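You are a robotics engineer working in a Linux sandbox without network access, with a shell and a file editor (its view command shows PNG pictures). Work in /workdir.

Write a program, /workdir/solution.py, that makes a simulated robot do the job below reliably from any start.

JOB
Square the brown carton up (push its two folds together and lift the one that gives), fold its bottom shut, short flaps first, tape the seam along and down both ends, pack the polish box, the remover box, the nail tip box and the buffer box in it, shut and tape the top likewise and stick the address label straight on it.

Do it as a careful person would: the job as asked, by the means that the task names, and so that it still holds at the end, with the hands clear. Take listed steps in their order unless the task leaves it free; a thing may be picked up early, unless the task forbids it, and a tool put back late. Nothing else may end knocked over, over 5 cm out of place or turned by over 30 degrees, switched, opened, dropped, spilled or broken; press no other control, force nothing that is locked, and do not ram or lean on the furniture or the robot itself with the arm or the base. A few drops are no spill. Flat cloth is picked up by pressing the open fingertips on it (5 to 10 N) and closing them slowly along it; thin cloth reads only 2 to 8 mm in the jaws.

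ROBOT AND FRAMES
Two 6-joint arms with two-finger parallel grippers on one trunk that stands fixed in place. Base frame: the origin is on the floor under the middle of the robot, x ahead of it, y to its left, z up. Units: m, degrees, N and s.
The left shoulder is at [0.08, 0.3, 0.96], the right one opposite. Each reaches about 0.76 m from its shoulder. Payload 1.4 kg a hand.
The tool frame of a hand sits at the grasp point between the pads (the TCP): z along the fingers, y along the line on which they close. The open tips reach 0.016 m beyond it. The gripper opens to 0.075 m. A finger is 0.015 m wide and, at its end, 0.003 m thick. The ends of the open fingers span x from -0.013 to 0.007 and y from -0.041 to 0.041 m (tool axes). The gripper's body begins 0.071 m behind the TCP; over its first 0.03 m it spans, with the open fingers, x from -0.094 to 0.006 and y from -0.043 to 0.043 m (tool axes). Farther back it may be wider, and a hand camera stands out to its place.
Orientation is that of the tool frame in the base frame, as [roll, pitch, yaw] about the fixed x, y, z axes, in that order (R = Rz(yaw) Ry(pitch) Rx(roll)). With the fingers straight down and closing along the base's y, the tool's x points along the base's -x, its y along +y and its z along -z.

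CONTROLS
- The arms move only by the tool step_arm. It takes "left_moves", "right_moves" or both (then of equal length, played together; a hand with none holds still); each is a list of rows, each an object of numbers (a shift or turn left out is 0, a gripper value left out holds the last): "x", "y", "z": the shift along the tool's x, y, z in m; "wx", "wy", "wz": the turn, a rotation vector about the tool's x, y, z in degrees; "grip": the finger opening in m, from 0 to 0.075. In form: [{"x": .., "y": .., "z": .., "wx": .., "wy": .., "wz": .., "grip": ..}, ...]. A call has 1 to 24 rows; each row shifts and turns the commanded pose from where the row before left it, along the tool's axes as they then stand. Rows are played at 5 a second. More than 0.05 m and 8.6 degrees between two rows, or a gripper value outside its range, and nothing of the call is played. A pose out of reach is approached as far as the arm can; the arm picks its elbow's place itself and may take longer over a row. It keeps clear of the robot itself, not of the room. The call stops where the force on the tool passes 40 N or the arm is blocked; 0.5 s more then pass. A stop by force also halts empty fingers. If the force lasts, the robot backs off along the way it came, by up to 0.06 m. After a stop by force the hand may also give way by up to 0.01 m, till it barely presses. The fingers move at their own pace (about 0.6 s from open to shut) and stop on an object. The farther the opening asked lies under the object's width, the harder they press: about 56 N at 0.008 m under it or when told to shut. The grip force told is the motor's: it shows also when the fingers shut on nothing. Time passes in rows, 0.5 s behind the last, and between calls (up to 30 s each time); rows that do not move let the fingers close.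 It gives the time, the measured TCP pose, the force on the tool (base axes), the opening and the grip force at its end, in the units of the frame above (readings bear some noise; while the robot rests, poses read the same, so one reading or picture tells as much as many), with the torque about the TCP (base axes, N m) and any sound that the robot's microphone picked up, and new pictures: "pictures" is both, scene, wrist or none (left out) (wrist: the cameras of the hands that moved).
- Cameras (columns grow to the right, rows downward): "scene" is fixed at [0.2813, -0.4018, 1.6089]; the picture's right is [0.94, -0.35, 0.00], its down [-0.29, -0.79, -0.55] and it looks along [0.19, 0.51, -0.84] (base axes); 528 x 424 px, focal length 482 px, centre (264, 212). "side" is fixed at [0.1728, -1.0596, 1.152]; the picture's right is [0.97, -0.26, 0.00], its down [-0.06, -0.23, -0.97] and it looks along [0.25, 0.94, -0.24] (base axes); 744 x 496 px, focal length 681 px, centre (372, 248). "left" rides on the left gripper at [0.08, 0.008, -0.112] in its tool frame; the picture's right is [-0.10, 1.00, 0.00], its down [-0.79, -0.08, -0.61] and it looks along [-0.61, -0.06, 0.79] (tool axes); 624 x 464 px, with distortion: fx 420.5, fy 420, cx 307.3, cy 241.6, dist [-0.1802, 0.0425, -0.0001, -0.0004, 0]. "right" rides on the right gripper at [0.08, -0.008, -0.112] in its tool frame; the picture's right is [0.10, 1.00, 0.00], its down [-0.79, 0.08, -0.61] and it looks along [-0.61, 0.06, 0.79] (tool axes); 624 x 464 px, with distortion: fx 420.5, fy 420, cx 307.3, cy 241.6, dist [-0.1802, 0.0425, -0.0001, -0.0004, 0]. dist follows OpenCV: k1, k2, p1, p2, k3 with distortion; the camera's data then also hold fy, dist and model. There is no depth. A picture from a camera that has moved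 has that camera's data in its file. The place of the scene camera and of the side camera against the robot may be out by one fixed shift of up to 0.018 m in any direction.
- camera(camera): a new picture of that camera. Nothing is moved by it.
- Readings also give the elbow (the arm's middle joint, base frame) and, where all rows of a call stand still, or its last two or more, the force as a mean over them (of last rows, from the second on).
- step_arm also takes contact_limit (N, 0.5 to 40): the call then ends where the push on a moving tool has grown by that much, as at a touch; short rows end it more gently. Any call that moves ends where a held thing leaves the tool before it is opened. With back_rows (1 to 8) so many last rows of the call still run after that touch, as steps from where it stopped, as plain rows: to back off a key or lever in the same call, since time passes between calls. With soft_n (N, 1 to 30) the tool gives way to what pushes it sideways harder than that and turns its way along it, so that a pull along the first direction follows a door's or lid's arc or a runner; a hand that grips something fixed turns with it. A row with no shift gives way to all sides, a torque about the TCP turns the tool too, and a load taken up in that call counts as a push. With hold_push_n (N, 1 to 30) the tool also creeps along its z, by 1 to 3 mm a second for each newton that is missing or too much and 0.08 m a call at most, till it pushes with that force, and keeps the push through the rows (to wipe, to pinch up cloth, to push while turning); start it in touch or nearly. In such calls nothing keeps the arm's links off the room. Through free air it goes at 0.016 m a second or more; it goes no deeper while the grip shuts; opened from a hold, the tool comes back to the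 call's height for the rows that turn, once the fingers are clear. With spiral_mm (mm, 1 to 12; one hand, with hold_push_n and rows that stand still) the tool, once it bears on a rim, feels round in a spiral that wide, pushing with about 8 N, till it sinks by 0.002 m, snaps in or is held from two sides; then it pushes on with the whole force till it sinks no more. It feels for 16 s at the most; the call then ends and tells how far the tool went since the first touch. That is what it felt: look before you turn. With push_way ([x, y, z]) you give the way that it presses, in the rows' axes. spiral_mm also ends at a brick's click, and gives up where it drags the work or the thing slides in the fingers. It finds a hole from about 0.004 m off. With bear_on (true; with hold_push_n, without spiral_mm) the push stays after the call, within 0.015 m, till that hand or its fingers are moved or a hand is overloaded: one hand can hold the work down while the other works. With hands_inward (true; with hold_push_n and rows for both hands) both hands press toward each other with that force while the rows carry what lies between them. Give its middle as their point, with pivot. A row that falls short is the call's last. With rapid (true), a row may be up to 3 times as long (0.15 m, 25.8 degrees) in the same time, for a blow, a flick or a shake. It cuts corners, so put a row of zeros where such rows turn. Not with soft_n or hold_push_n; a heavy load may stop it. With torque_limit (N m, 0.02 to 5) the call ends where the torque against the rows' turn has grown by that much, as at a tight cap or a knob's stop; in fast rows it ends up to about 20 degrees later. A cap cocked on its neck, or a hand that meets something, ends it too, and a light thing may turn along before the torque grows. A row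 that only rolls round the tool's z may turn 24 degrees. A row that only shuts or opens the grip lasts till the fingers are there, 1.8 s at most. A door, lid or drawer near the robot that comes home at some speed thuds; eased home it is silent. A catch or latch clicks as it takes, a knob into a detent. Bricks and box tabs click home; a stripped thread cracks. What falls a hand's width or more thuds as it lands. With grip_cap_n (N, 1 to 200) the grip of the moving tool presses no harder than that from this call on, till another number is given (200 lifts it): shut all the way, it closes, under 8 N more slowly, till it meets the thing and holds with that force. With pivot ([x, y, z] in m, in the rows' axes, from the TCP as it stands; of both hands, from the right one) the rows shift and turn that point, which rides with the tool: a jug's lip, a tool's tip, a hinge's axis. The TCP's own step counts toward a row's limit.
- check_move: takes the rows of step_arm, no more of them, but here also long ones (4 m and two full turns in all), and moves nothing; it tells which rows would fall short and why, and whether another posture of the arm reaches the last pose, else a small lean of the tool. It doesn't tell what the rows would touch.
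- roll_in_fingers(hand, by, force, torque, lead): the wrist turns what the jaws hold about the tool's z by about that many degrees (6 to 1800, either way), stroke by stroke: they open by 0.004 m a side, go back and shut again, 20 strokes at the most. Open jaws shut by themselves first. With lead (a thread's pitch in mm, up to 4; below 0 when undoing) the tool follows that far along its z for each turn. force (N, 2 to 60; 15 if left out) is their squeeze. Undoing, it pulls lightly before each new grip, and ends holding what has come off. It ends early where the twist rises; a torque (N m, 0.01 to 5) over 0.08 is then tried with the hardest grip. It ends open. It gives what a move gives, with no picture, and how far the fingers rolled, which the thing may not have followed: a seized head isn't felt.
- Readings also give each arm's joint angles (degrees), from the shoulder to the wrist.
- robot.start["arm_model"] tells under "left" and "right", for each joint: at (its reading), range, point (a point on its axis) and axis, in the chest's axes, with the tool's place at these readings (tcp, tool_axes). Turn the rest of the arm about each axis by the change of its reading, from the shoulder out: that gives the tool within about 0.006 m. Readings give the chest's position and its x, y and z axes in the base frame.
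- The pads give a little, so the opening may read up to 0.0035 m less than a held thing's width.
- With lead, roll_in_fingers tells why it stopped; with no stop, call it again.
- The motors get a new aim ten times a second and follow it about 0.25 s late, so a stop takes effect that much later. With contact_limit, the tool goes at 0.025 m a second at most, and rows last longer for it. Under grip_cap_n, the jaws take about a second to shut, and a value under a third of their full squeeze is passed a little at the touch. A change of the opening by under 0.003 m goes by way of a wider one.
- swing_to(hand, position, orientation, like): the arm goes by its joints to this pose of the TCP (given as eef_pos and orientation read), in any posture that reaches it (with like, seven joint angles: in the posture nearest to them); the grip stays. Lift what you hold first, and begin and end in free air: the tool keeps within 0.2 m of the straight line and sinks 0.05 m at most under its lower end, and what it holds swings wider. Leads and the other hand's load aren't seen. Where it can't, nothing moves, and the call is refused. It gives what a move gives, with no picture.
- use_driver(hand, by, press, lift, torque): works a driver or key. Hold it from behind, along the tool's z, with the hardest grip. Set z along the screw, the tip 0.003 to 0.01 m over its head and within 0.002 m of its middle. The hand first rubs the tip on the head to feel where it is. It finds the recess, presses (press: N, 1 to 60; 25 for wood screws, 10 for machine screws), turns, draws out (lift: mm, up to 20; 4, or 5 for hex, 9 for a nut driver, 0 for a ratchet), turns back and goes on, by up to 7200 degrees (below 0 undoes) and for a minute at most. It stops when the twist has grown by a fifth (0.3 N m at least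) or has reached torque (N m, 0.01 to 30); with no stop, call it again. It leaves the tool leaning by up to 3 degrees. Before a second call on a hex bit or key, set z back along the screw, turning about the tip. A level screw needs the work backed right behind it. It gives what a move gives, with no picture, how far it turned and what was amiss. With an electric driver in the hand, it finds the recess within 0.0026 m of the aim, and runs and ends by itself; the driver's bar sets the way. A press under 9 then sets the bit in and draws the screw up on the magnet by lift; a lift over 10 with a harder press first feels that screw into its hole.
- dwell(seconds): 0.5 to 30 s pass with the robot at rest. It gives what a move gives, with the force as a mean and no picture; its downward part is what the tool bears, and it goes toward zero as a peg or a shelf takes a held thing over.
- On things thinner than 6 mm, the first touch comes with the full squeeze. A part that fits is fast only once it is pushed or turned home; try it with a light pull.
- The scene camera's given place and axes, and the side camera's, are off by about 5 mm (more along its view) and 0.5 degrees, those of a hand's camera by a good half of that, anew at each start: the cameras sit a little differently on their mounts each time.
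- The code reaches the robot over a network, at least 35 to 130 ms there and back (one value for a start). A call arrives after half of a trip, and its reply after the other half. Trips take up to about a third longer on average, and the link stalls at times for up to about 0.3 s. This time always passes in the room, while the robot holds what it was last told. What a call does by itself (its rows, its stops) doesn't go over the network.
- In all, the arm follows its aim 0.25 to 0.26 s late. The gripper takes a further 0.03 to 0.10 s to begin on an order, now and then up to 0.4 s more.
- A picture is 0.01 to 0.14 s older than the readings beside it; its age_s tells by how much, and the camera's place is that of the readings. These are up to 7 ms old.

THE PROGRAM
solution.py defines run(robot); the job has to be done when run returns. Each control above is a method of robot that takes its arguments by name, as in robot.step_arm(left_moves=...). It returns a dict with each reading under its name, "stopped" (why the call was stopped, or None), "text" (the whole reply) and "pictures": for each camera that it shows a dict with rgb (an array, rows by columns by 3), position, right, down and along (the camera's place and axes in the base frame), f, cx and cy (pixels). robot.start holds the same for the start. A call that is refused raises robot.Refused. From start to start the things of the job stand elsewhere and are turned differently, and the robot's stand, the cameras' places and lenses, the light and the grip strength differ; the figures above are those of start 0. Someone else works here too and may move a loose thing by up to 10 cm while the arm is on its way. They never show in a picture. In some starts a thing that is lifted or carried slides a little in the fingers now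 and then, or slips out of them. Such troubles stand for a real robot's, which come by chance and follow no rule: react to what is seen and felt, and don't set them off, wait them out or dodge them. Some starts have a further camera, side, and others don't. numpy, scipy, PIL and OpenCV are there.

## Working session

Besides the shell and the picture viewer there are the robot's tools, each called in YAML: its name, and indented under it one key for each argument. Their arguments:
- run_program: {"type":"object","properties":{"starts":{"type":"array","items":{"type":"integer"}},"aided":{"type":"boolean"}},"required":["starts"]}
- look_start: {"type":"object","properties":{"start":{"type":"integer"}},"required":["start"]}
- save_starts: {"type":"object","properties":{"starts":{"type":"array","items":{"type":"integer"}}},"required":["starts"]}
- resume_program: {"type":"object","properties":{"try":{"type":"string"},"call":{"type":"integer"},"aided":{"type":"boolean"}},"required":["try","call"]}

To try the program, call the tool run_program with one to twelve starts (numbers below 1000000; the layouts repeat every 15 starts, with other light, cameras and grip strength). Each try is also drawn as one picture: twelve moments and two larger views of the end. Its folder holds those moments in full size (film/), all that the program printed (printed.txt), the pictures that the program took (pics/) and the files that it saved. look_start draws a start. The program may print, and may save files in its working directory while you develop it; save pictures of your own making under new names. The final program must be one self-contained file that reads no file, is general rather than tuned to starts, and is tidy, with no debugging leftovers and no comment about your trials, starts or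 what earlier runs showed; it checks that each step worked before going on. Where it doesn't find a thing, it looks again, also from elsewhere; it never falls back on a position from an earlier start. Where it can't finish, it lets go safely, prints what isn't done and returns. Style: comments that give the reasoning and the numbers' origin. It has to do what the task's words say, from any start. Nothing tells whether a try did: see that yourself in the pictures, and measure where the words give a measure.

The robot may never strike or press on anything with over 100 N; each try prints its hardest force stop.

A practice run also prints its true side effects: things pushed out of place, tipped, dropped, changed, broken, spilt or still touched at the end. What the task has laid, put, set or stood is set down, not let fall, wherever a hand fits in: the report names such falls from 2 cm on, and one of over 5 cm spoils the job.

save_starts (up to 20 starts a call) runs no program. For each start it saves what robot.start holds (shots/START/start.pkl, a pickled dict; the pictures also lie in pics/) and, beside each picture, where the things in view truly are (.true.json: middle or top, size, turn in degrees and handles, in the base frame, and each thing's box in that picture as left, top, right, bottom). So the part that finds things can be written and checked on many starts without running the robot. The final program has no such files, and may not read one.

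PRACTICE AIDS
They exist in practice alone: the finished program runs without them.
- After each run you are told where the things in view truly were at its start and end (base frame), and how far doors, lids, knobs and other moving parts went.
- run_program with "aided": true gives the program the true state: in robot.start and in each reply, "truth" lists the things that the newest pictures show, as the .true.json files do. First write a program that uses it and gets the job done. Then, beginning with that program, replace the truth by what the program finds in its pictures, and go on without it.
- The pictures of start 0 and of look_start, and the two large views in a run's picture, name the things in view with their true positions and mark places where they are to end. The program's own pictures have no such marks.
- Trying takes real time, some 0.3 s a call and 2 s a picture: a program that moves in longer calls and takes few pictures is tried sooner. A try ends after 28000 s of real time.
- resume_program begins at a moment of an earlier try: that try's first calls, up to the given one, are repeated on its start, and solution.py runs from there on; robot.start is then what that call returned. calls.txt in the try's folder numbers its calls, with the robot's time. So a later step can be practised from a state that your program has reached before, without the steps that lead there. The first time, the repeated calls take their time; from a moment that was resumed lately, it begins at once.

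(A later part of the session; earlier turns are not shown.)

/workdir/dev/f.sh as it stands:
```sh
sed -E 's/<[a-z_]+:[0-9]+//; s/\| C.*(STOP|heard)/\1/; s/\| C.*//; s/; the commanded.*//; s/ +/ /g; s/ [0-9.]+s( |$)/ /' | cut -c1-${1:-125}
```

View /workdir/v/a.png

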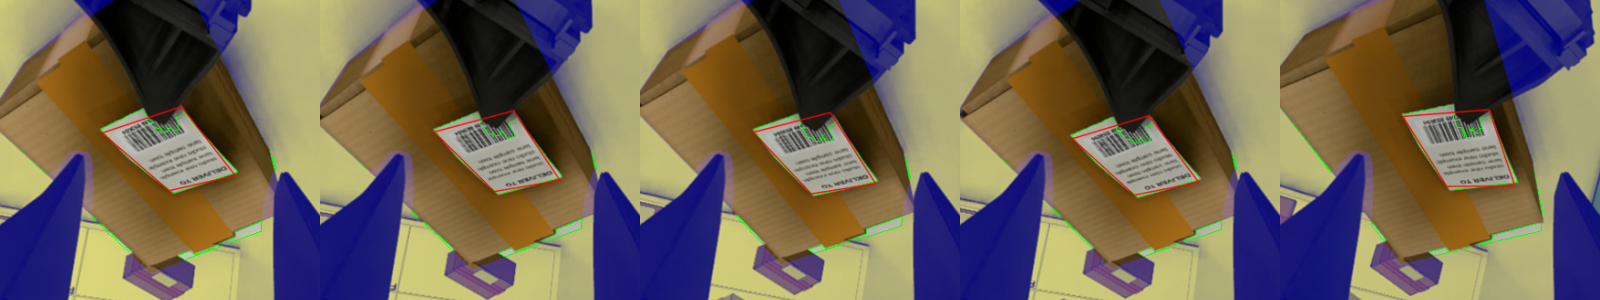

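```bash
cd /workdir; for r in runs/082_start{46,50,52,53,55,56,57,59} runs/080_start39; do echo $r; grep "press_label" $r/log.txt | grep -v "follow\|label_off" | sed -E 's/<[a-z_]+:[0-9]+//; s/\| C.*//; s/ t[0-9]+//; s/press_label://' | sed -n '1p;3p;5,6p;8p' | tr '\n' ';' | cut -c1-330; echo; done; python3 - <<'E'
from PIL import Image, ImageDraw
import glob
S=[60,61,62,63,64,66,67,70,72,73,74]
im=Image.new('RGB',(4*400,3*330))
for i,s in enumerate(S):
    f=sorted(glob.glob('runs/085_start%d/pics/*t.png'%s),key=lambda f:int(f.split('/')[-1].split('_')[0]))[-1]
    a=Image.open(f).convert('RGB').crop((110,0,510,330)); ImageDraw.Draw(a).text((3,3),str(s),fill=(255,0,0)); im.paste(a,(i%4*400,i//4*330))
im.save('v/a.png')
E
```

```text
runs/082_start46
   search choose:837 115 63.4 cost 0.29 0.1s;#629 2259 R[.458 -.186 .844] e[-3 2 1] F[1 0 2] w20 ;#631 2261 R[.458 -.186 .841] e[-3 3 5] F[-3 0 6] w20 ;#632 2262 L[.454 -.096 .86 ] e[0 -3 -4] F[1 -1 -1] w6 ;#635 2266 R[.459 -.16 .841] e[-1 4 6] F[-1 0 11] w20 ;

runs/082_start50
   search choose:837 105 49 cost 0.47 0.1s;#1168 2259 R[.383 -.109 .847] e[0 1 3] F[-1 1 0] w20 ;#1170 2261 R[.383 -.11 .844] e[0 4 7] F[0 0 6] w20 ;#1171 2262 L[.401 -.013 .858] e[2 -1 -2] F[1 -1 0] w6 ;#1175 2266 R[.388 -.082 .844] e[2 6 10] F[-1 -1 9] w20 ;

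runs/082_start52
   search choose:837 98.6 52.2 cost 0.33 0.1s;#863 2259 R[.43 -.142 .843] e[0 -1 0] F[0 -1 0] w20 ;#865 2261 R[.43 -.142 .84 ] e[0 1 4] F[0 -2 9] w19 ;#866 2262 L[.417 -.049 .864] e[0 -2 0] F[1 0 -1] w7 ;#870 2266 R[.422 -.118 .84 ] e[2 5 6] F[0 -2 13] w19 ;

runs/082_start53
   search choose:837 76.3 58 cost 3.27 !! 0.3s;#680 2259 L[.297 -.162 .846] e[-1 -1 4] F[-2 3 4] w20 ;#682 2261 L[.296 -.162 .844] e[0 -6 11] F[-2 4 15] w20 ;#683 2262 R[.301 -.251 .863] e[0 3 -1] F[0 0 -1] w6 ;#688 2266 L[.3 -.186 .843] e[4 -13 17] F[-1 3 16] w20 ;

runs/082_start55
   search choose:837 88.5 51.5 cost 0.44 0.1s;#608 2259 R[.383 .004 .846] e[0 0 3] F[0 1 3] w20 ;#610 2261 R[.381 .005 .844] e[2 5 9] F[-4 -4 11] w20 ;#611 2262 L[.377 .101 .859] e[1 2 -1] F[-1 0 0] w7 ;#614 2266 R[.378 .034 .843] e[7 11 13] F[-2 -2 15] w20 ;

runs/082_start56
   search choose:837 94.2 42.2 cost 2.86 !! 0.2s;#703 2259 L[.384 -.153 .848] e[3 -1 6] F[-1 2 2] w20 ;#705 2261 L[.387 -.157 .846] e[7 -10 15] F[1 0 6] w20 ;#706 2262 R[.36 -.226 .859] e[3 1 0] F[0 0 -1] w6 ;#710 2266 L[.378 -.169 .845] e[12 -19 23] F[0 1 10] w20 ;

runs/082_start57
   search choose:837 78.3 50.2 cost 0.57 0.1s;#613 2259 R[.379 -.11 .845] e[3 2 2] F[-2 -1 7] w20 ;#615 2261 R[.379 -.11 .843] e[6 5 7] F[-2 -5 18] w20 ;#616 2262 L[.395 -.016 .861] e[-1 0 -2] F[0 0 0] w6 ;#620 2266 R[.382 -.083 .843] e[11 10 11] F[-3 -5 21] w20 ;

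runs/082_start59
   search choose:837 75.7 50.9 cost 0.42 0.1s;#537 2259 R[.424 -.076 .845] e[1 -1 2] F[-1 0 6] w20 ;#539 2261 R[.423 -.076 .844] e[4 3 9] F[-2 -4 10] w20 ;#540 2262 L[.413 .021 .858] e[0 -1 -2] F[1 -1 -1] w6 ;#544 2266 R[.415 -.048 .843] e[9 7 13] F[-1 -2 14] w20 ;

runs/080_start39
```

View /workdir/v/a.png

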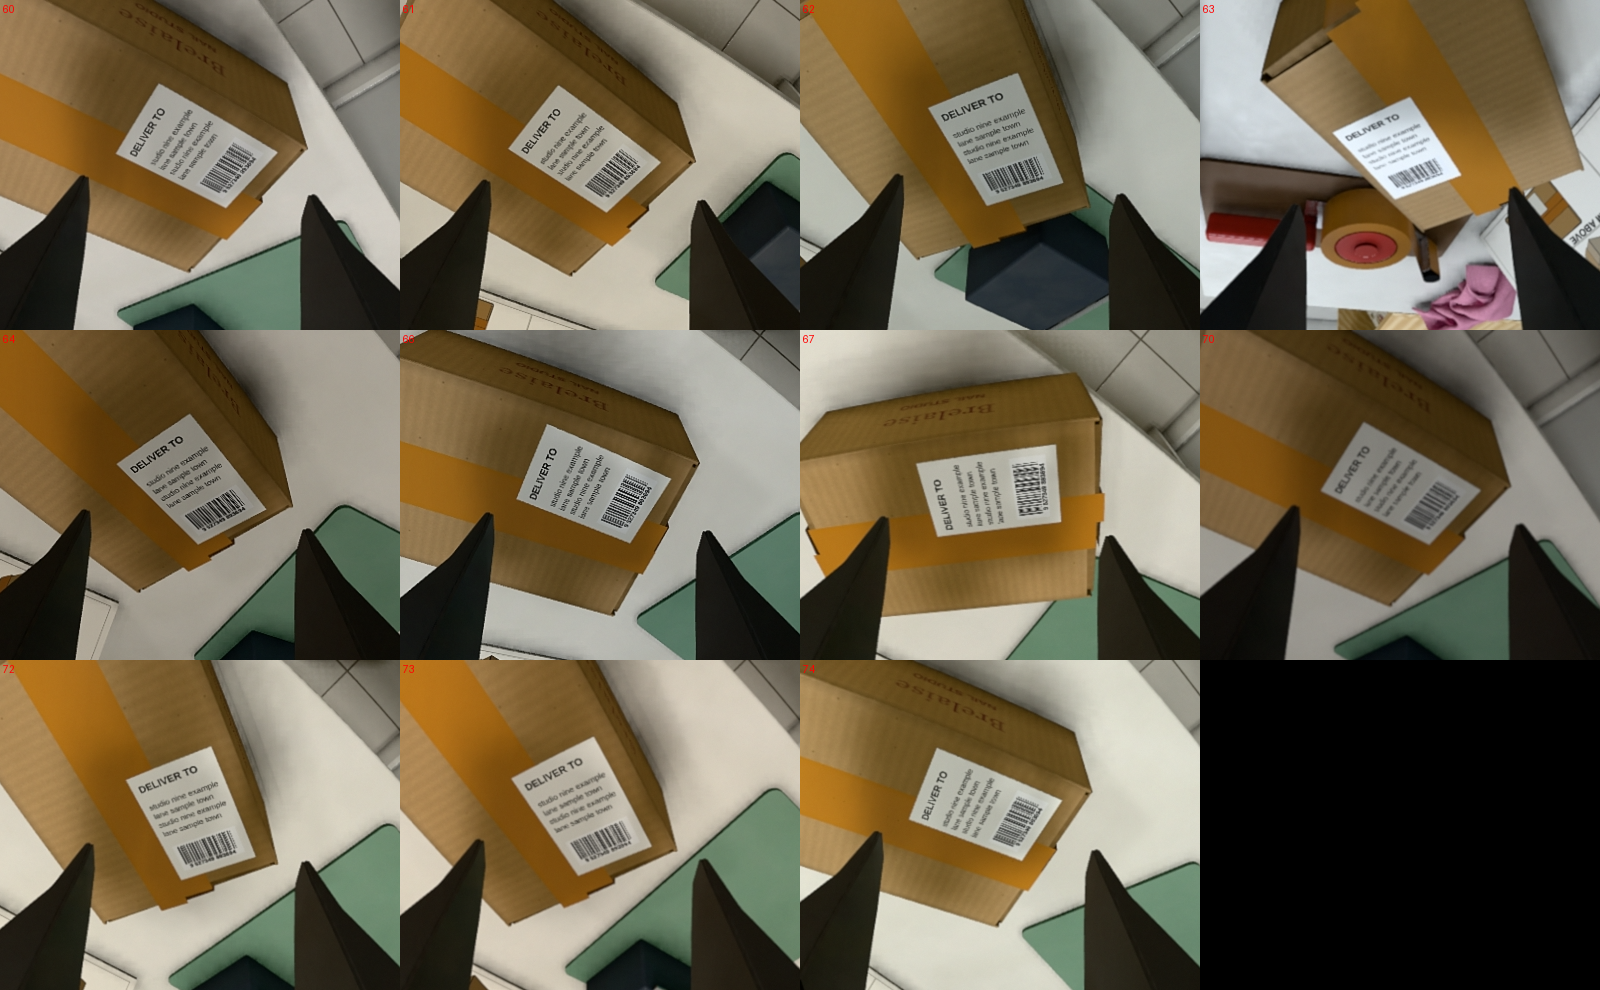

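```bash
cd /workdir; cat > dev/x25.py <<'E'
"""x25.py RUN start...: the tape inspections of clean runs -> v/a.png"""
import sys,glob,numpy as np
from PIL import Image, ImageDraw
tiles=[]
for s in sys.argv[2:]:
    P={int(f.split('/')[-1].split('_')[0]):f for f in glob.glob('runs/%s_start%s/pics/*.png'%(sys.argv[1],s))}
    k=lambda n:P.get(n,'_x.png').split('_')[-1][:-4]
    ns=[n for n in sorted(P) if n>60 and k(n)=='left' and k(n+1)=='right' and k(n+2)!='scene' and k(n-1)!='scene']
    print(s,ns)
    keep=[n for i,n in enumerate(ns) if i==len(ns)-1 or ns[i+1]-n>200]
    for n in keep:
        for m in (n,n+1):
            a=Image.open(P[m]).convert('RGB').crop((170,40,450,300)).resize((200,186),Image.LANCZOS); ImageDraw.Draw(a).text((3,3),'%s:%d'%(s,m),fill=(255,0,0)); tiles.append(a)
im=Image.new('RGB',(1600,186*-(-len(tiles)//8)))
for i,a in enumerate(tiles): im.paste(a,(i%8*200,i//8*186))
im.save('v/a.png')
E
python3 dev/x25.py 085 60 61 62 63 64 66 67 69 70 72 73 74
```

```text
60 [241, 538]
61 [253, 552, 623, 708]
62 [239, 536]
63 [235, 534]
64 [239, 571]
66 [234, 529]
67 [74, 264, 341, 776, 888, 941, 1016]
69 [247, 612]
70 [242, 538]
72 [237, 533, 590, 664]
73 [241, 537]
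74 [240, 535]
```

View /workdir/v/a.png

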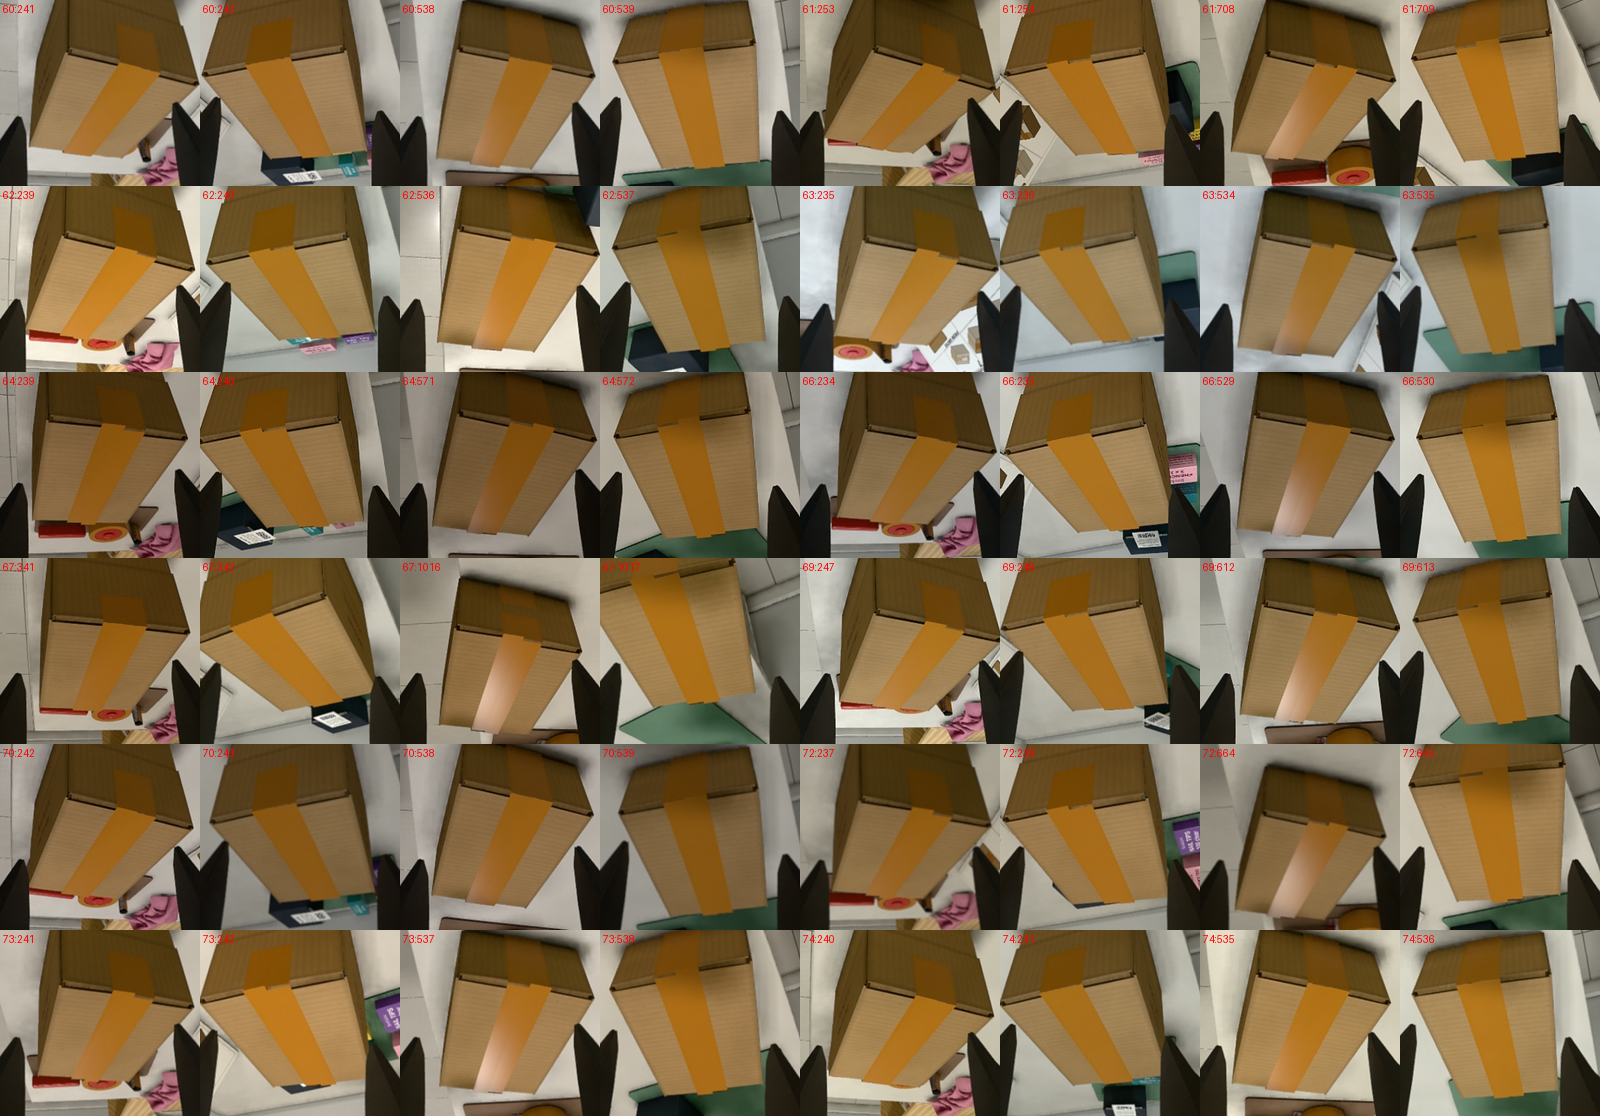

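```bash
cd /workdir; python3 - <<'E'
from PIL import Image, ImageDraw
import glob, numpy as np
L=[(61,552),(61,623),(61,708),(67,264),(67,776),(67,888),(67,941),(67,1016),(72,533),(72,590),(72,664),(67,341)]
im=Image.new('RGB',(1600,3*340))
for i,(s,n) in enumerate(L):
    a=Image.open('runs/085_start%d/pics/%03d_left.png'%(s,n)).convert('RGB').crop((190,30,450,250)).resize((400,340),Image.LANCZOS)
    a=Image.fromarray(np.uint8(255*(np.asarray(a)/255.)**.6)); ImageDraw.Draw(a).text((3,3),'%d:%d'%(s,n),fill=(255,0,0)); im.paste(a,(i%4*400,i//4*340))
im.save('v/a.png')
E
grep -n "STRETCHES =\|TILTS =" -B4 -A2 src/e_square.py
```

```text
5-# ---------------------------------------------------------------------------------------------
6-
7-# The tape's line from left to right: the left wall, the two halves of the seam and the right wall.
8-# Each stretch is rolled toward the carton's edge, where it does no harm if the roller slips over.
9:STRETCHES = ((END + 0.05, END + 0.005), (-0.005, END - 0.002), (-0.003, 0.003 - END), (-END - 0.054, -END - 0.007))
10-# The gun's (preferred, least, most) tilt at their ends: beyond these it touches the carton or the left hand.
11:TILTS = (((8, -10, 14), (14, -10, 20)), ((30, 10, 55), (35, 10, 55)),
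12-         ((45, 38, 60), (45, 38, 60)), ((56, 48, 70), (56, 48, 70)))
13-OFF_TAPE, ON_TAPE = -0.06, -0.018  # where, across the seam, the left hand holds the carton down
```

View /workdir/v/a.png

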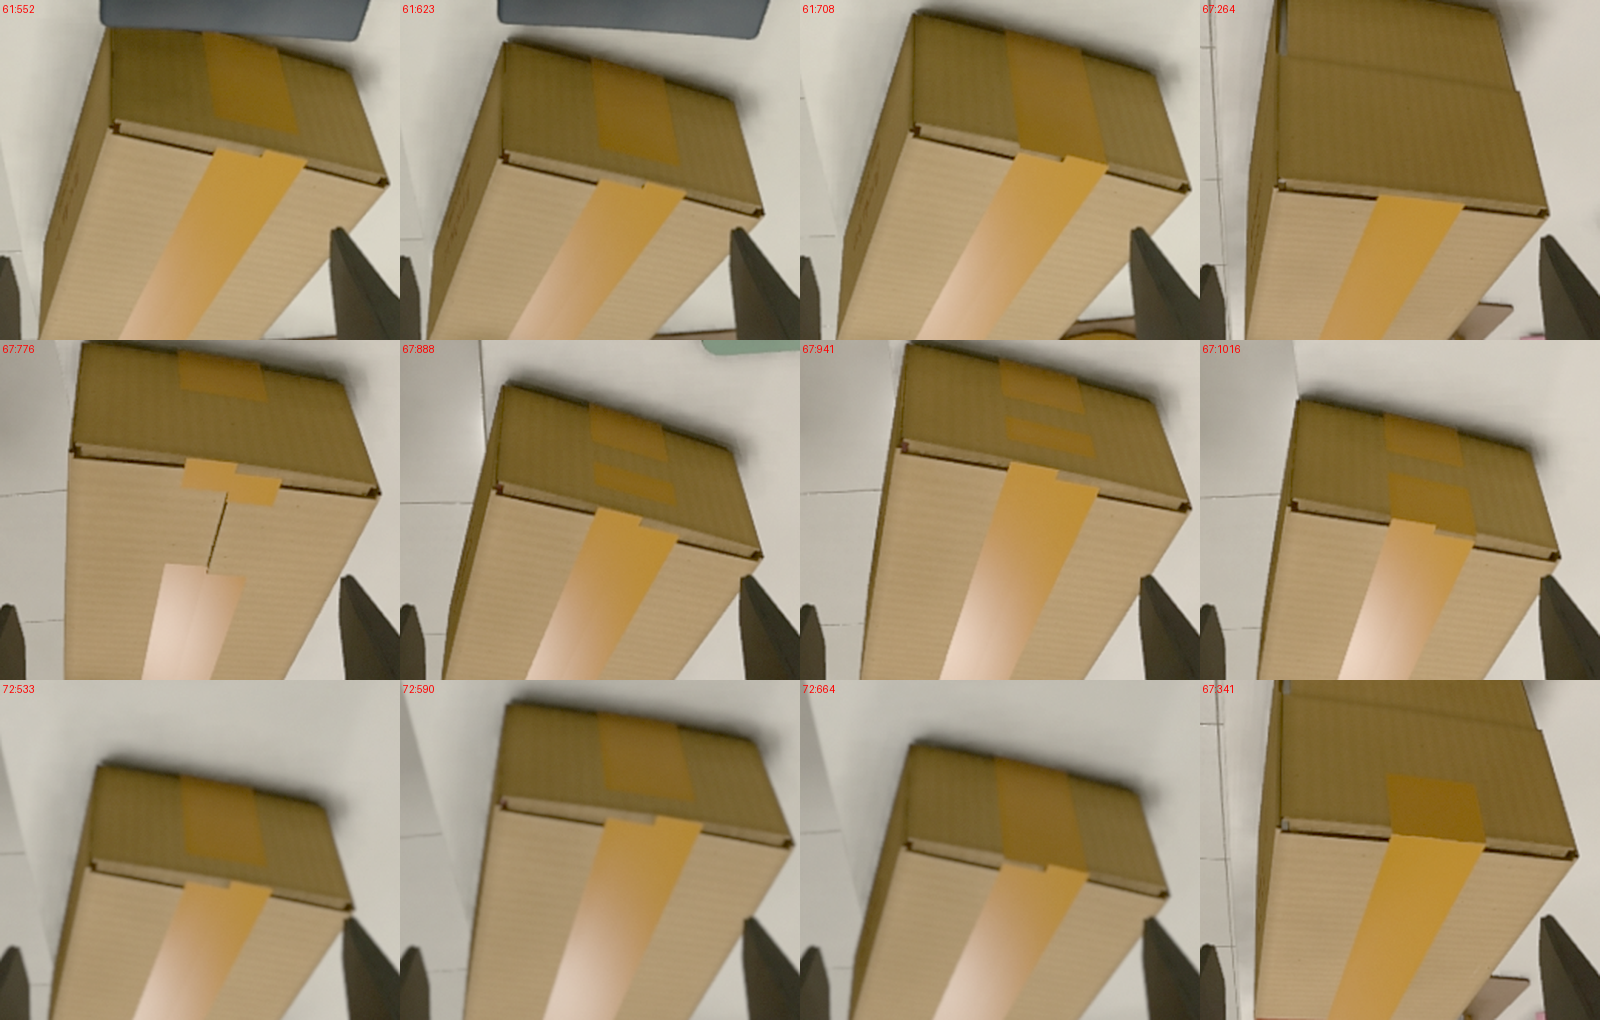

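View /workdir/runs/085_start67/film.png

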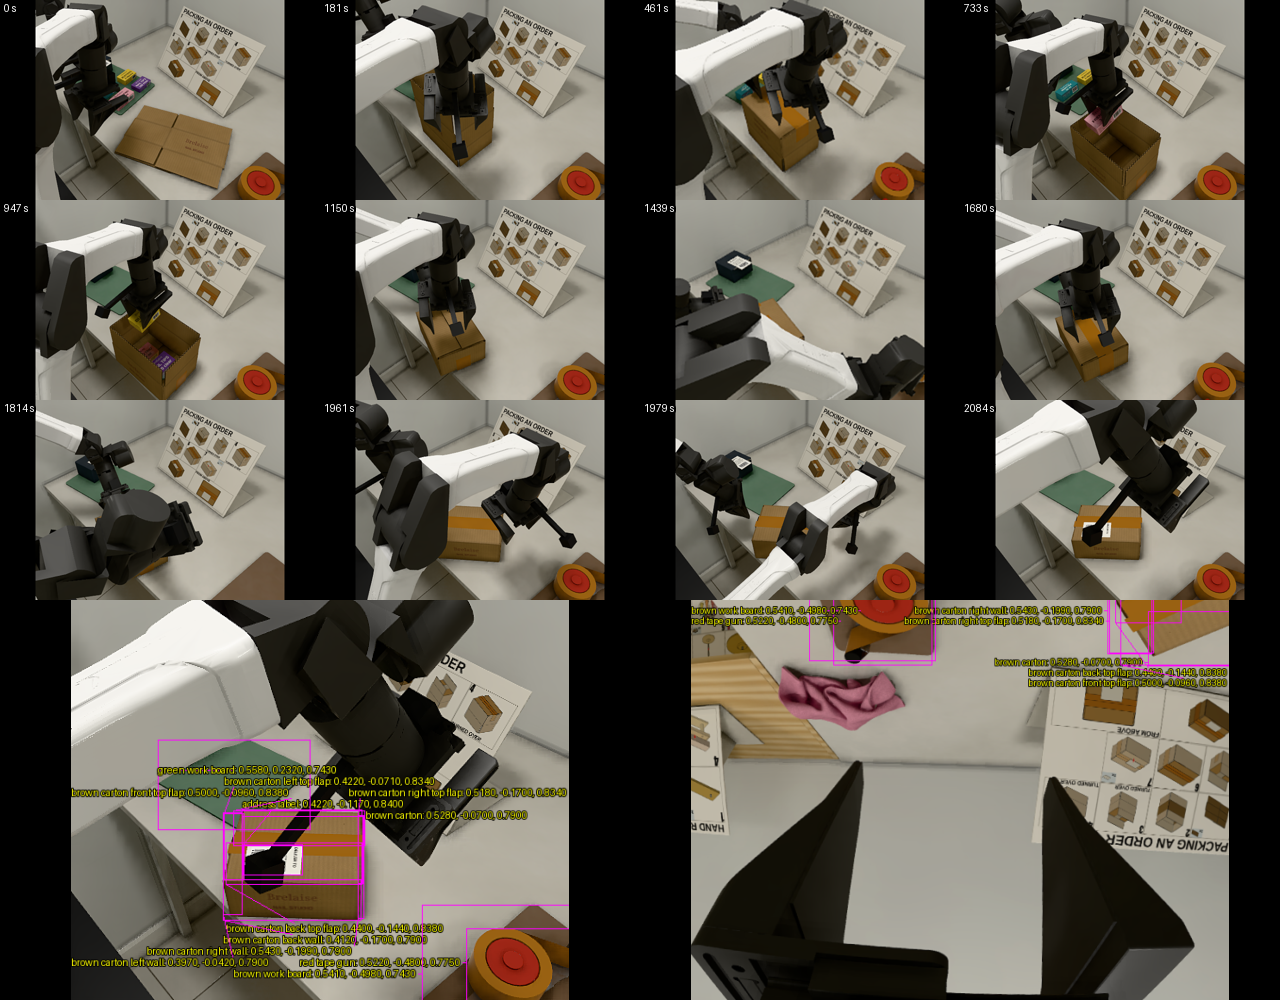

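```bash
cd /workdir; sed -n '14,87p;160,402p' src/e_square.py
```

```text
CLAMPS = (-45, -75, -25), (32, 15, 38), (32, 15, 38), (0.5, -1, 1)  # the ranges of how in clamping
LONG_FLAP = {"left": FAR, "right": NEAR}  # which hand folds which


def lying(wall, angle):
    """The lying carton whose lowest wall has its middle at that pose."""
    return Carton(*apply(wall, (0, -WIDTH / 2 * cos(angle), 0))[:2], yaw_of(wall), angle, lying=True)


def on_folds(wall, angle, how, force=0.0, out=0.0, up=(0.0, 0.0)):
    """Shut fingers with one corner of their tips on the lying carton's folds, between its two layers.

    how is their place along the folds, then both hands' outward leans, then their dips.
    """
    along, leans, dips = how[0], how[1:3], how[3:]
    places = (vec(along, LENGTH / 2 + CARD * sin(angle) + out, CARD),
              vec(along, -LENGTH / 2 - WIDTH * cos(angle) - out, CARD + WIDTH * sin(angle)))
    ways = (vec(0, -max(cos(angle), 0.4), 0), vec(0, max(cos(angle), 0.4), -sin(angle)))
    stance = {}
    for i, (hand, s) in enumerate(SIDE.items()):
        axes = leaning(s * leans[i], dips[i]) @ turn(UP, -8 * s)
        T = wall @ tip_pose(places[i] + up[i] * UP, axes, APEX - 0.002 * s * Y)
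        stance[hand] = pushing(hand, T, force * wall[:3, :3] @ ways[i])
    return stance


def spread_for(carton):
    """The fingers' opening to clamp it with: wide to keep it square, until its shut bottom does that."""
    return 0.075 if carton.values[4:].max() < 60 else 0.03


def tipping(carton, spot, angle, up=0.0):
    """The pose of the carton's middle when it is tipped by an angle over a spot."""
    before, after = (state.frame[2, 3] - TABLE for state in (carton, carton.tipped()))
    return spot @ pose((before * cos(angle) + after * sin(angle) + up) * UP, turn(Y, angle))


def clamping(carton, spot, angle, how, force=0.0, out=0.0, up=0.0):
    """Both open hands with their tips on the end walls of a carton that is tipped by an angle over a spot.

    how is the hands' first roll about the line between them, their dips, and how high they hold the lying
    carton as a share of what its walls allow: held high, it keeps their cameras above the things beside it.
    """
    roll, *dips, high = how
    middle, half = tipping(carton, spot, angle, up), spread_for(carton) / 2
    across, along = high * (WIDTH / 2 * sin(carton.corner) - 0.018 + half * sin(roll)), 0.036 - half * cos(roll)
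    above = vec(-along, 0, across) if carton.lying else vec(-across, 0, along)
    stance = {}
    for (hand, s), dip in zip(SIDE.items(), dips):
        T = middle @ tip_pose(above + s * (END + out) * Y, turn(Y, how[0]) @ hand_axes(-90 * s, dip), HEEL)
        stance[hand] = pushing(hand, T, -s * force * spot[:3, 1], HEEL)
    return stance


def by_short_flaps(carton, dip, up=0.0):
    """Both hands with a short flap between their fingers."""
    return {hand: carton.flap(side) @ tip_pose((CARD / 2, 0, 0.045 + up), hand_axes(-90 * SIDE[hand], dip))
            for hand, side in zip(SIDE, (LEFT, RIGHT))}


def by_long_flap(carton, hand, angle, dip, back=0.0):
    """A hand with the end of its long flap between the fingers, which lie in the flap's plane.

    The wrist is then bent about as far as it goes, so a hand that draws back turns with its arm.
    """
    T = carton.flap(LONG_FLAP[hand], angle) @ tip_pose((CARD / 2, 0.081, 0.039), hand_axes(-90, dip))
    return {hand: tip_pose(apply(T, TIP - back * UP), turn(UP, 160 * back * SIDE[hand]) @ T[:3, :3])}


def rolling(carton, hold, along, tilt, force=0.0, off=0.0, aside=0.0, ahead=0.0):
    """The right hand with the gun's roller on the tape's line, its handle tilted to the right.

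    along counts from the middle of the seam to the left, and on down the end walls.
    """
class Job(Bench):

    def approach(self, plan, grip=None):
        """Travel to the stance that plan() gives first; plan anew if the carton was moved meanwhile."""
        for _ in range(4):
            stance, *chosen = plan()
            self.travel(stance, grip)
            before = self.carton
            match = self.fit_carton(self.eyes.views("scene", *(hand for hand in stance if hand not in self.arms.load)))
            close, self.carton = self.carton, before  # it was seen better from farther off
            if match > 0.7 and distance(before.spot, close.spot) < 0.007:
                return chosen
            self.see_carton()
            for hand in SIDE.keys() - stance.keys():
                self.park(hand)
            if distance(before.spot, self.carton.spot) < 0.004:
                self.travel(stance, grip)
                return chosen
        raise Trouble("the carton does not keep still")

    # ----- squaring up

    def square_up(self):
        """Push the folds together while the right one, which gives, is lifted; then set the creases."""
        arms = self.arms
        for attempt, higher in enumerate((0, 0.0015, -0.001, 0.003, 0, -0.002, 0.001, -0.003, 0.002)):
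            try:
                for _ in range(3):
                    if not self.make_room():
                        break
                self.open_folds(higher, min(6 + 1.5 * attempt, 9))
            except Trouble:
                arms.move({hand: shifted(arms.at(hand), 0.005 * s * Y + 0.05 * UP) for hand, s in SIDE.items()})
            self.see_carton(corner=30)
            if self.carton.corner > 150:  # its creases stop at 135; flat either way, it has the same outline
                self.carton = Carton(*self.carton.values[:3], 2, lying=True)
            if self.carton.corner > 55:
                return
        raise Trouble("the carton does not stay open")

    def lowest_wall(self):
        corner = self.carton.corner if self.carton.corner > 5 else 2.0  # flat, its layers gape by 2 degrees
        return self.carton.spot @ pose((0, WIDTH / 2 * cos(corner), 0)), corner

    def opened_spot(self):
        """Where to slide the carton as it rises: there it can be bent on, and then be turned over."""
        blocks, (x, y, yaw) = self.blocks(), self.work_spot()

        def cost(*place):
            wall = level(*place)
            return self.crowding(lying(wall, 135)) + self.crowding(lying(wall, 70)) + self.strain(
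                [on_folds(wall, 95, (0, 14, 14, 70, 70)), clamping(lying(wall, 90), wall, 0, (-50, 36, 36, 1))], blocks)

        return level(*search(cost, (x + 0.02, x - 0.08, x + 0.08), (y - 0.05, y - 0.18, y + 0.03), (yaw, yaw - 15, yaw + 15)))

    def plan_opening(self, freedom):
        """Where within so many m to begin opening the carton, where to end, how to hold it, and the cost."""
        (start, _), blocks, end = self.lowest_wall(), self.blocks(), self.opened_spot()
        crowded = self.crowding(lying(start, 2))

        def cost(x, y, yaw, *how):
            wall = start @ level(x, y, yaw, 0)
            stances = [on_folds(wall, 2, how, out=0.008), on_folds(end, 95, how)]
            return (self.strain(stances, blocks) + lack(min(apply(T, APEX)[0] for T in stances[0].values()) - self.edge, 0.03)
                    + max(0.0, self.crowding(lying(wall, 2)) - crowded))

        best = search(cost, *[(0, -k * freedom, k * freedom) for k in (1, 0.5, 200)],
                      (0, -0.03, 0.03), (14, 11, 15), (14, 11, 15), (84, 58, 88), (84, 58, 88))
        return start @ level(*best[:3], 0), end, best[3:], cost(*best)

    def make_room(self):
        """Where things are in the way of opening it, slide the flat carton aside between upright fingers.

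        Tells whether it did.
        """
        goal, _, _, cost = self.plan_opening(0.1)
        if self.carton.corner > 5 or self.plan_opening(0.0)[-1] < cost + 0.5:
            return False

        def plan():
            start, blocks = self.lowest_wall()[0], self.blocks("gun board", "green board")
            how = search(lambda *how: self.strain([on_folds(wall, 2, how, out=0.007) for wall in (start, goal)], blocks),
                         (0, -0.035, 0.035), (0, -14, 5), (0, -14, 5), (84, 55, 88), (84, 55, 88))
            return on_folds(start, 2, how, out=0.008, up=(0.09, 0.09)), start, how

        start, how = self.approach(plan, both(0.0))
        low = (-0.002, -0.005)
        self.arms.move(on_folds(start, 2, how, out=0.008, up=(0.015, 0.01)), speed=0.1)
        self.arms.move(on_folds(start, 2, how, out=0.008, up=low), on_folds(start, 2, how, 4, up=low),
                       on_folds(goal, 2, how, 4, up=low), on_folds(goal, 2, how, out=0.006),
                       on_folds(goal, 2, how, out=0.006, up=(0.03, 0.03)), speed=0.04)
        self.carton = lying(goal, 2)
        self.see_carton()
        return True

    def open_folds(self, higher, effort):
        """The flat walls have a lever of only 3 mm, and only if both pushes act between the two layers.

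        So the fingers' heights are measured from where they feel the table.
        """
        arms = self.arms

        def plan():
            wall, end, how, _ = self.plan_opening(0.0)
            return on_folds(wall, self.lowest_wall()[1], how, out=0.008, up=(0.09, 0.09)), wall, end, how

        wall, end, how = self.approach(plan, both(0.0))
        corner, wanted, above = self.lowest_wall()[1], vec(0, 0), vec(0.015, 0.01)

        def heights():
            """Of the fingertips above their folds."""
            return vec(*[(apply(arms.at(hand), APEX) - apply(T, APEX))[2] for hand, T in on_folds(wall, corner, how).items()])

        arms.move(on_folds(wall, corner, how, out=0.008, up=above), speed=0.1, rest=2)
        arms.settle(on_folds(wall, corner, how, out=0.008, up=above))
        if corner == 2:
            table, lag = 0.0007 - vec(CARD, CARD + WIDTH * sin(2)), np.clip(heights() - above, 0, 0.006)
            arms.move(on_folds(wall, 2, how, out=0.008, up=table - 0.0045 - lag), speed=0.03, rest=1)
            felt = heights() - table
            wanted = np.clip(felt - (BOARD - TABLE) * (felt > 0.003), -0.004, 0.003) + (0, 0.001 + higher)  # it may be a board
        up = wanted - 0.001  # the tips rise a little as they take up the push
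        for _ in range(3):
            arms.move(*[on_folds(wall, corner, how, out=out, up=up) for out in (0.008, -0.004)],
                      on_folds(wall, corner, how, 7, up=up), speed=0.03, rest=1)
            if not 0.0013 < np.abs(heights() - wanted).max() < 0.006:
                break
            up = up - 0.8 * (heights() - wanted)

        def too_wide(angle):
            """By how much the fingers are farther apart than the folds would be at that angle."""
            return (np.linalg.norm(apply(arms.at("left"), APEX) - apply(arms.at("right"), APEX))
                    - math.sqrt(LENGTH ** 2 + WIDTH ** 2 + 2 * LENGTH * WIDTH * cos(max(angle, corner))))

        def rise(*angles):
            """effort is the force that bends the creases with the walls upright; it grows as the lever shrinks."""
            arms.move(*[on_folds(wall, a, how, min(effort / sin(a), 16 + 2 * effort), up=up + (0.008 * ramp(a, 50, 70), 0))
                        for a in np.maximum(angles, corner)], rest=2)
            return too_wide(angles[-1])

        if too_wide(2) < -0.02 or rise(2, 3, 4, 5, 6, 7, 8) < -0.05:
            raise Trouble("a finger slid over its fold")
        if abs(rise(9, 10, 11, 12, 13.5, 15, 17, 20, 23, 26, 30, 35, 40)) > 0.012 or rise(50, 60, 70) > 0.03:
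            arms.move(on_folds(wall, 6, how, 3, up=up))
            raise Trouble("the fold did not give")
        wall = shifted(wall, min(0.0, end[1, 3] - wall[1, 3]) * Y)  # first away from the green board's edge
        rise(70)
        wall = end
        effort += np.clip(rise(70, 80, 90) / 0.006 + 0.7, 0, 5)  # the two arms give 0.006 m per N
        rise(97)

        # The creases spring back by some 50 degrees, so they are bent on to their stop at 135.
        # The right finger bears down meanwhile, for the table to hold the carton by friction.
        def over(angle, down, lift=0.0):
            T = on_folds(wall, angle, how, up=up + lift)["right"]
            return {"right": pushing("right", T, wall[:3, :3] @ (0, down / 4, -down))}

        arms.move(over(100, 1.4 * effort), {"left": on_folds(wall, 90, how, out=0.015, up=(0.05, 0))["left"]})
        self.carton = lying(wall, 97)
        self.park("left")
        arms.move(*[over(a, 1.1 * effort) for a in range(107, 136, 7)], over(136, 10), rest=12)
        arms.move(*[over(a, 1) for a in range(135, 89, -9)], over(90, 0, 0.05))
        self.carton = lying(wall, 84)

    # ----- turning over

    def turn_over(self, **unsure):
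        """Turn the carton a quarter turn away from the robot, and see that it did turn."""
        for attempt in range(5):
            old = self.carton
            try:
                self.carry(self.plan_tipping, 90, 9 + 2 * attempt)
            except Trouble:
                self.back_off()
            here = old.at(self.carton.spot)
            self.carton = here.tipped()
            self.see_carton(or_else=[here], **unsure)
            if self.carton.lying != old.lying:
                return
        raise Trouble("the carton does not turn over")

    def plan_tipping(self):
        """Where to set the carton down after a quarter turn, and how to hold it."""
        blocks, carton, new, (x, y, yaw) = self.blocks(), self.carton, self.carton.tipped(), self.work_spot()
        points = apply(inv(tipping(carton, carton.spot, 0)), carton.points())

        def cost(x, y, yaw, *how):
            spot = level(x, y, yaw)
            later = self.strain([clamping(new, spot, 0, (-45, 35, 35, 0.8))], blocks) if new.lying else 0.0  # it is turned again
            swept = np.vstack([apply(tipping(carton, blend(carton.spot, spot, a / 90), a, 0.015), points) for a in (25, 45, 65)])
            return later + lack(blocks.gap(balls_of(swept)), 0.012) + self.crowding(new.at(spot), 0.07) + self.strain(
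                [clamping(carton, blend(carton.spot, spot, angle / 90), angle, how, out=out)
                 for angle, out in ((0, 0.025), (0, 0), (50, 0), (90, 0), (90, 0.02))], blocks, None, spread_for(carton))

        best = search(cost, (x + 0.02 * new.lying, x - 0.12, x + 0.08), (y, y - 0.15, y + 0.05), (yaw, yaw - 20, yaw + 20), *CLAMPS)
        return level(*best[:3]), best[3:]

    def carry(self, plan_way, angle, squeeze):
        """Lift the carton between all four fingertips, which keeps it square, roll it by an angle and set it down.

        plan_way() gives the spot for that and how to hold it.
        """
        def plan():
            spot, how = plan_way()
            wide = 0.012 + 0.07 * abs(cos(self.carton.corner))
            return clamping(self.carton, self.carton.spot, 0, how, out=wide + 0.015, up=0.02), spot, how, wide

        spot, how, wide = self.approach(plan, both(spread_for(self.carton)))
        arms, old = self.arms, self.carton
        arms.move(*[clamping(old, old.spot, 0, how, *each) for each in ((0, wide), (0, 0), (squeeze, 0))], speed=0.04, rest=3)
        if abs(np.linalg.norm(apply(arms.at("left"), HEEL) - apply(arms.at("right"), HEEL)) - 2 * END + 0.005) > 0.013:
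            raise Trouble("the carton is not between the fingers")
        self.carton = (old.tipped() if angle else old).at(spot)
        arms.move(*[clamping(old, blend(old.spot, spot, share), share * angle, how, squeeze, up=0.015)
                    for share in np.linspace(0, 1, 19)], speed=0.1)
        arms.move(clamping(old, spot, angle, how, squeeze), speed=0.03, rest=2)
        arms.move(*[clamping(old, spot, angle, how, out=out) for out in (0, 0.02)], speed=0.04)

    def lift_to(self, spot):
        """Set the standing carton at a spot, unless it is there."""
        def plan():
            return spot, self.choose(lambda *how: [clamping(self.carton, each, 0, how, out=0.025) for each in (self.carton.spot, spot)],
                                     *CLAMPS, opening=spread_for(self.carton))

        if not self.stands_at(spot):
            self.carry(plan, 0, 9)
            self.see_carton(flaps=10)

    def stands_at(self, spot):
        return distance(spot, self.carton.spot) < 0.012 and abs(twist(spot, self.carton.spot)[2]) < 5

    def work_spot(self):
        """Where both hands reach the carton best: near the robot's middle, facing between the arms."""
        x, y = search(lambda x, y: self.crowding(Carton(x, y + 0.03, -10, 90)),
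                      (max(self.edge + 0.14, 0.36), self.edge + 0.13, self.edge + 0.26), (0.0, -0.3, 0.0))
        return x, y, sum(atan(y - shoulder[1], x - shoulder[0]) for shoulder in SHOULDER.values()) / 2

    def stand_bottom_up(self):
        self.turn_over(corner=15, flaps=5)

    def stand_upright(self):
        self.turn_over(flaps=5)
        self.turn_over(flaps=8)
```

```bash
cd /workdir; cat src/f_close.py; for r in runs/08[012]_start*; do b=$(grep -e '   bare' -e '^== .*tape' -e 'look_at.*bare_str\|fit_carton:[0-9]*<bare' $r/log.txt | awk '/^==/{printf " |"} /bare -?0/{printf " %s",$2} /fit_carton/{printf "."}' | sed 's/0\././g'); echo "${r##*/} $b"; done | cut -c1-200
```

```text
    # ----- shutting the flaps

    def pinch(self, *hands):
        """Shut the fingers on card, which reads 2 to 4 mm in them."""
        self.arms.shut(*hands)
        if not all(0.0012 < self.arms.opening(hand) < 0.008 for hand in hands):
            raise Trouble("a flap is not between the fingers")

    def carry_by_short_flaps(self, spot):
        """Pinch both short flaps, which holds the carton square, and set it at a spot."""
        goal = self.carton.at(spot).with_flaps(self.carton.upper[NEAR], 0, self.carton.upper[FAR], 0)

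        def plan():
            dips = self.choose(lambda first, last: [by_short_flaps(self.carton, first), by_short_flaps(self.carton, first, 0.06),
                                                    by_short_flaps(goal, last)], (58, 35, 75), (58, 42, 70), opening=0.05)
            return by_short_flaps(self.carton, dips[0], 0.06), *dips

        first, dip = self.approach(plan, both(0.05))
        self.arms.move(by_short_flaps(self.carton, first))
        self.pinch(*SIDE)
        self.arms.move(by_short_flaps(self.carton, first, 0.006), by_short_flaps(goal, dip, 0.006), by_short_flaps(goal, dip), rest=2)
        self.carton = goal
        return dip

    def shutting_spot(self):
        """Where the wrists can best turn to the long flaps and the gun still reaches the left wall."""
        blocks, (x, y, yaw) = self.blocks(), self.work_spot()

        def cost(x, y, yaw, *dips):
            carton = self.carton.at(level(x, y, yaw))
            groups = [[by_long_flap(carton, hand, angle, dip, back) for angle, back in ((0, 0), (0, 0.04), (74, 0))]
                      for hand, dip in zip(SIDE, dips)]
            if min(carton.lower) < 60:  # it is turned over from there
                groups.append([clamping(carton.with_flaps(*[90] * 4), carton.spot, 0, (-50, 38, 38, 0), out=0.02)])
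            total = sum(self.strain(stances, blocks) for stances in groups + [[by_short_flaps(carton, 55)]])
            self.bear_gun(gun_hold(3 - HANG))
            total += self.strain([rolling(carton, self.hold, *end, off=0.008, aside=stray)
                                  for end in zip(STRETCHES[0], (12, 20)) for stray in (-0.005, 0.005)], blocks)
            del self.arms.load["right"]
            return total + self.crowding(carton)

        return level(*search(cost, (x, x - 0.07, x + 0.05), (min(y, -0.05), min(y, -0.05) - 0.12, y + 0.04),
                             (yaw - 7, yaw - 22, yaw + 8), (18, -5, 30), (8, -12, 30))[:3])

    def fold_short_flaps(self):
        """Both hands fold them in; then the right one spans their gap and holds both."""
        arms, dip = self.arms, 58

        def folding(hand, angle, radius, opening, lean, dip, force=0.0):
            """The hand's outer finger bears on the flap at a radius from its crease."""
            s = SIDE[hand]
            flap, corner = self.carton.flap(LEFT if s > 0 else RIGHT, angle), APEX + s * opening / 2 * Y
            T = tip_pose(apply(flap, (CARD, 0.008 * s, radius)), self.carton.rim[:3, :3] @ leaning(s * lean, dip), corner)
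            return {hand: pushing(hand, T, -force * flap[:3, 0], corner)}

        def both_at(angles, force=0.0):
            return {hand: folding(hand, a, 0.05, 0.04, np.clip(a / 2, 0, 25), dip, force)[hand] for hand, a in zip(SIDE, angles)}

        start = self.carton.upper[[LEFT, RIGHT]] - 12
        if start.max() < 15:
            dip, start = self.carry_by_short_flaps(self.shutting_spot()), vec(0, 0)
            arms.move(both_at(start), grip=both(0.04), rest=2)
        else:  # they were folded before
            self.lift_to(self.shutting_spot())
            self.travel({hand: shifted(T, 0.05 * UP) for hand, T in both_at(start).items()}, both(0.04))
            arms.move(both_at(start))
        # A crease of this length takes about 0.2 N m.
        arms.move(*[both_at(angles, 4) for angles in np.linspace(start, (97, 97), 11)], speed=0.05, rest=2)
        self.carton = self.carton.with_flaps(self.carton.upper[NEAR], 95, self.carton.upper[FAR], 95)
        self.expect(both_at((97, 97)), 0.018, "a short flap did not fold")
        arms.move(folding("left", 100, 0.034, 0.0, 35, dip, 3), grip={"left": 0.0}, rest=1)
        arms.move(folding("right", 97, 0.066, 0.075, 20, 54), grip={"right": 0.075}, rest=1)
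        arms.move(folding("right", 97, 0.0675, 0.075, 0, 54), rest=2)

    def expect(self, stance, within, otherwise):
        if any(distance(T, self.arms.at(hand)) > within for hand, T in stance.items()):
            raise Trouble(otherwise)

    def fold_long_flaps(self):
        """The left hand leans the far flap over the short ones, the right hand the near one; then each is laid flat.

        They are pinched to be bent, as a push would shove the light carton. The left hand ends astride the seam.
        """
        arms, sides, openings = self.arms, LONG_FLAP, {"left": 0.052, "right": 0.0}

        def pinching(*how):
            return by_long_flap(self.carton, *how)

        def pressing(hand, angle, heading, dip, force=0.0, off=0.0):
            """The left hand is open and presses with its far finger, so that the other comes onto the near flap."""
            flap = self.carton.flap(sides[hand], angle)
            T = tip_pose(apply(flap, (CARD + 0.001 + off, 0.055, 0.056)),
                         self.carton.rim[:3, :3] @ hand_axes(heading, dip), APEX + openings[hand] / 2 * Y)
            return {hand: pushing(hand, T, -force * flap[:3, 0], APEX)}

        def note(hand, angle):
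            self.carton = self.carton.with_flaps(*np.where(np.arange(4) == sides[hand], angle, self.carton.upper))

        def bend(hand, angle):
            start = self.carton.upper[sides[hand]]
            arms.move(*[pinching(hand, a, dips[hand]) for a in np.linspace(start, angle, 6)], rest=2)
            note(hand, angle)

        def take_hold(hand):
            start, others = self.carton.upper[sides[hand]], {each: arms.at(each) for each in SIDE}
            dips[hand], = self.choose(lambda dip: [others | pinching(hand, a, dip) for a in (start, 50)]
                                      + [pinching(hand, 74, dip), pinching(hand, start, dip, 0.04)], (10, -12, 30), opening=0.04)
            self.travel(pinching(hand, start, dips[hand], 0.04), {hand: 0.045})
            arms.move(*[pinching(hand, start, dips[hand], back) for back in (0.03, 0.02, 0.01, 0)])
            self.pinch(hand)

        def lay_flat(hand):
            bend(hand, 74)
            arms.move(pinching(hand, 74, dips[hand]), rest=12)  # the crease takes a few seconds to set
            bend(hand, 42)  # where it then rests by itself
            arms.move(grip={hand: 0.025}, rest=2)
            arms.move(pinching(hand, 42, dips[hand], 0.05), speed=0.1)
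            heading, others = -90 * SIDE[hand], {each: arms.at(each) for each in SIDE}
            how = self.choose(lambda *how: [others | pressing(hand, a, *how) for a in (42, 90)],
                              (heading, heading - 20, heading + 15), (45, 30, 65))
            self.travel(pressing(hand, 42, *how, off=0.025), {hand: openings[hand]})
            arms.move(*[pressing(hand, a, *how, min(a / 6 - 6, 6.5)) for a in range(42, 91, 8)], pressing(hand, 90, *how, 16), speed=0.05, rest=2)
            note(hand, 90)
            self.expect(pressing(hand, 90, *how), 0.025, "a long flap did not fold")
            if apply(inv(self.carton.rim) @ arms.at(hand), APEX)[2] > 0.014:
                raise Trouble("a long flap does not lie flat")

        dips = {}
        take_hold("left")
        bend("left", 52)
        take_hold("right")
        bend("left", 72)  # only now are the short flaps so low that the near one can't wedge on their edges
        bend("right", 52)
        bend("left", 54)  # these fingers reach beyond their flap, into the near one's way
        lay_flat("right")
        lay_flat("left")
        arms.move({"right": shifted(arms.at("right"), 0.05 * UP)})

    def shut_flaps(self):
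        for _ in range(4):
            try:
                self.fold_short_flaps()
                return self.fold_long_flaps()
            except Trouble:
                self.back_off()
            self.see_flaps()
        raise Trouble("the flaps do not fold shut")

    def see_flaps(self):
        """Flaps that were let go spring back to about 0.6 of their bend."""
        self.carton = self.carton.with_flaps(*(0.6 * self.carton.upper))
        self.see_carton(flaps=30)
080_start30  |.. |..
080_start31  |.. |. .121...
080_start32  |.. |..
080_start33  |.. |..
080_start35  |.. |..
080_start36  |.. |..
080_start37  |. .134 .140 .145... |. .121...
080_start39  |.. |..
080_start41  |..
080_start42  |.. |..
080_start43  |.. |..
080_start44  |.. |..
081_start46 
081_start47 
081_start48 
081_start49 
081_start50 
081_start52 
081_start53 
081_start55 
081_start56 
081_start57 
081_start58 
081_start59 
082_start46  |.. |. .121 .128...
082_start47 
082_start48 
082_start49  |.. |
082_start50  |.. |..
082_start52  |.. |. .121...
082_start53  |.. |..
082_start55  |.. |..
082_start56  |.. |..
082_start57  |.. |..
082_start58  |..
082_start59  |.. |..
```

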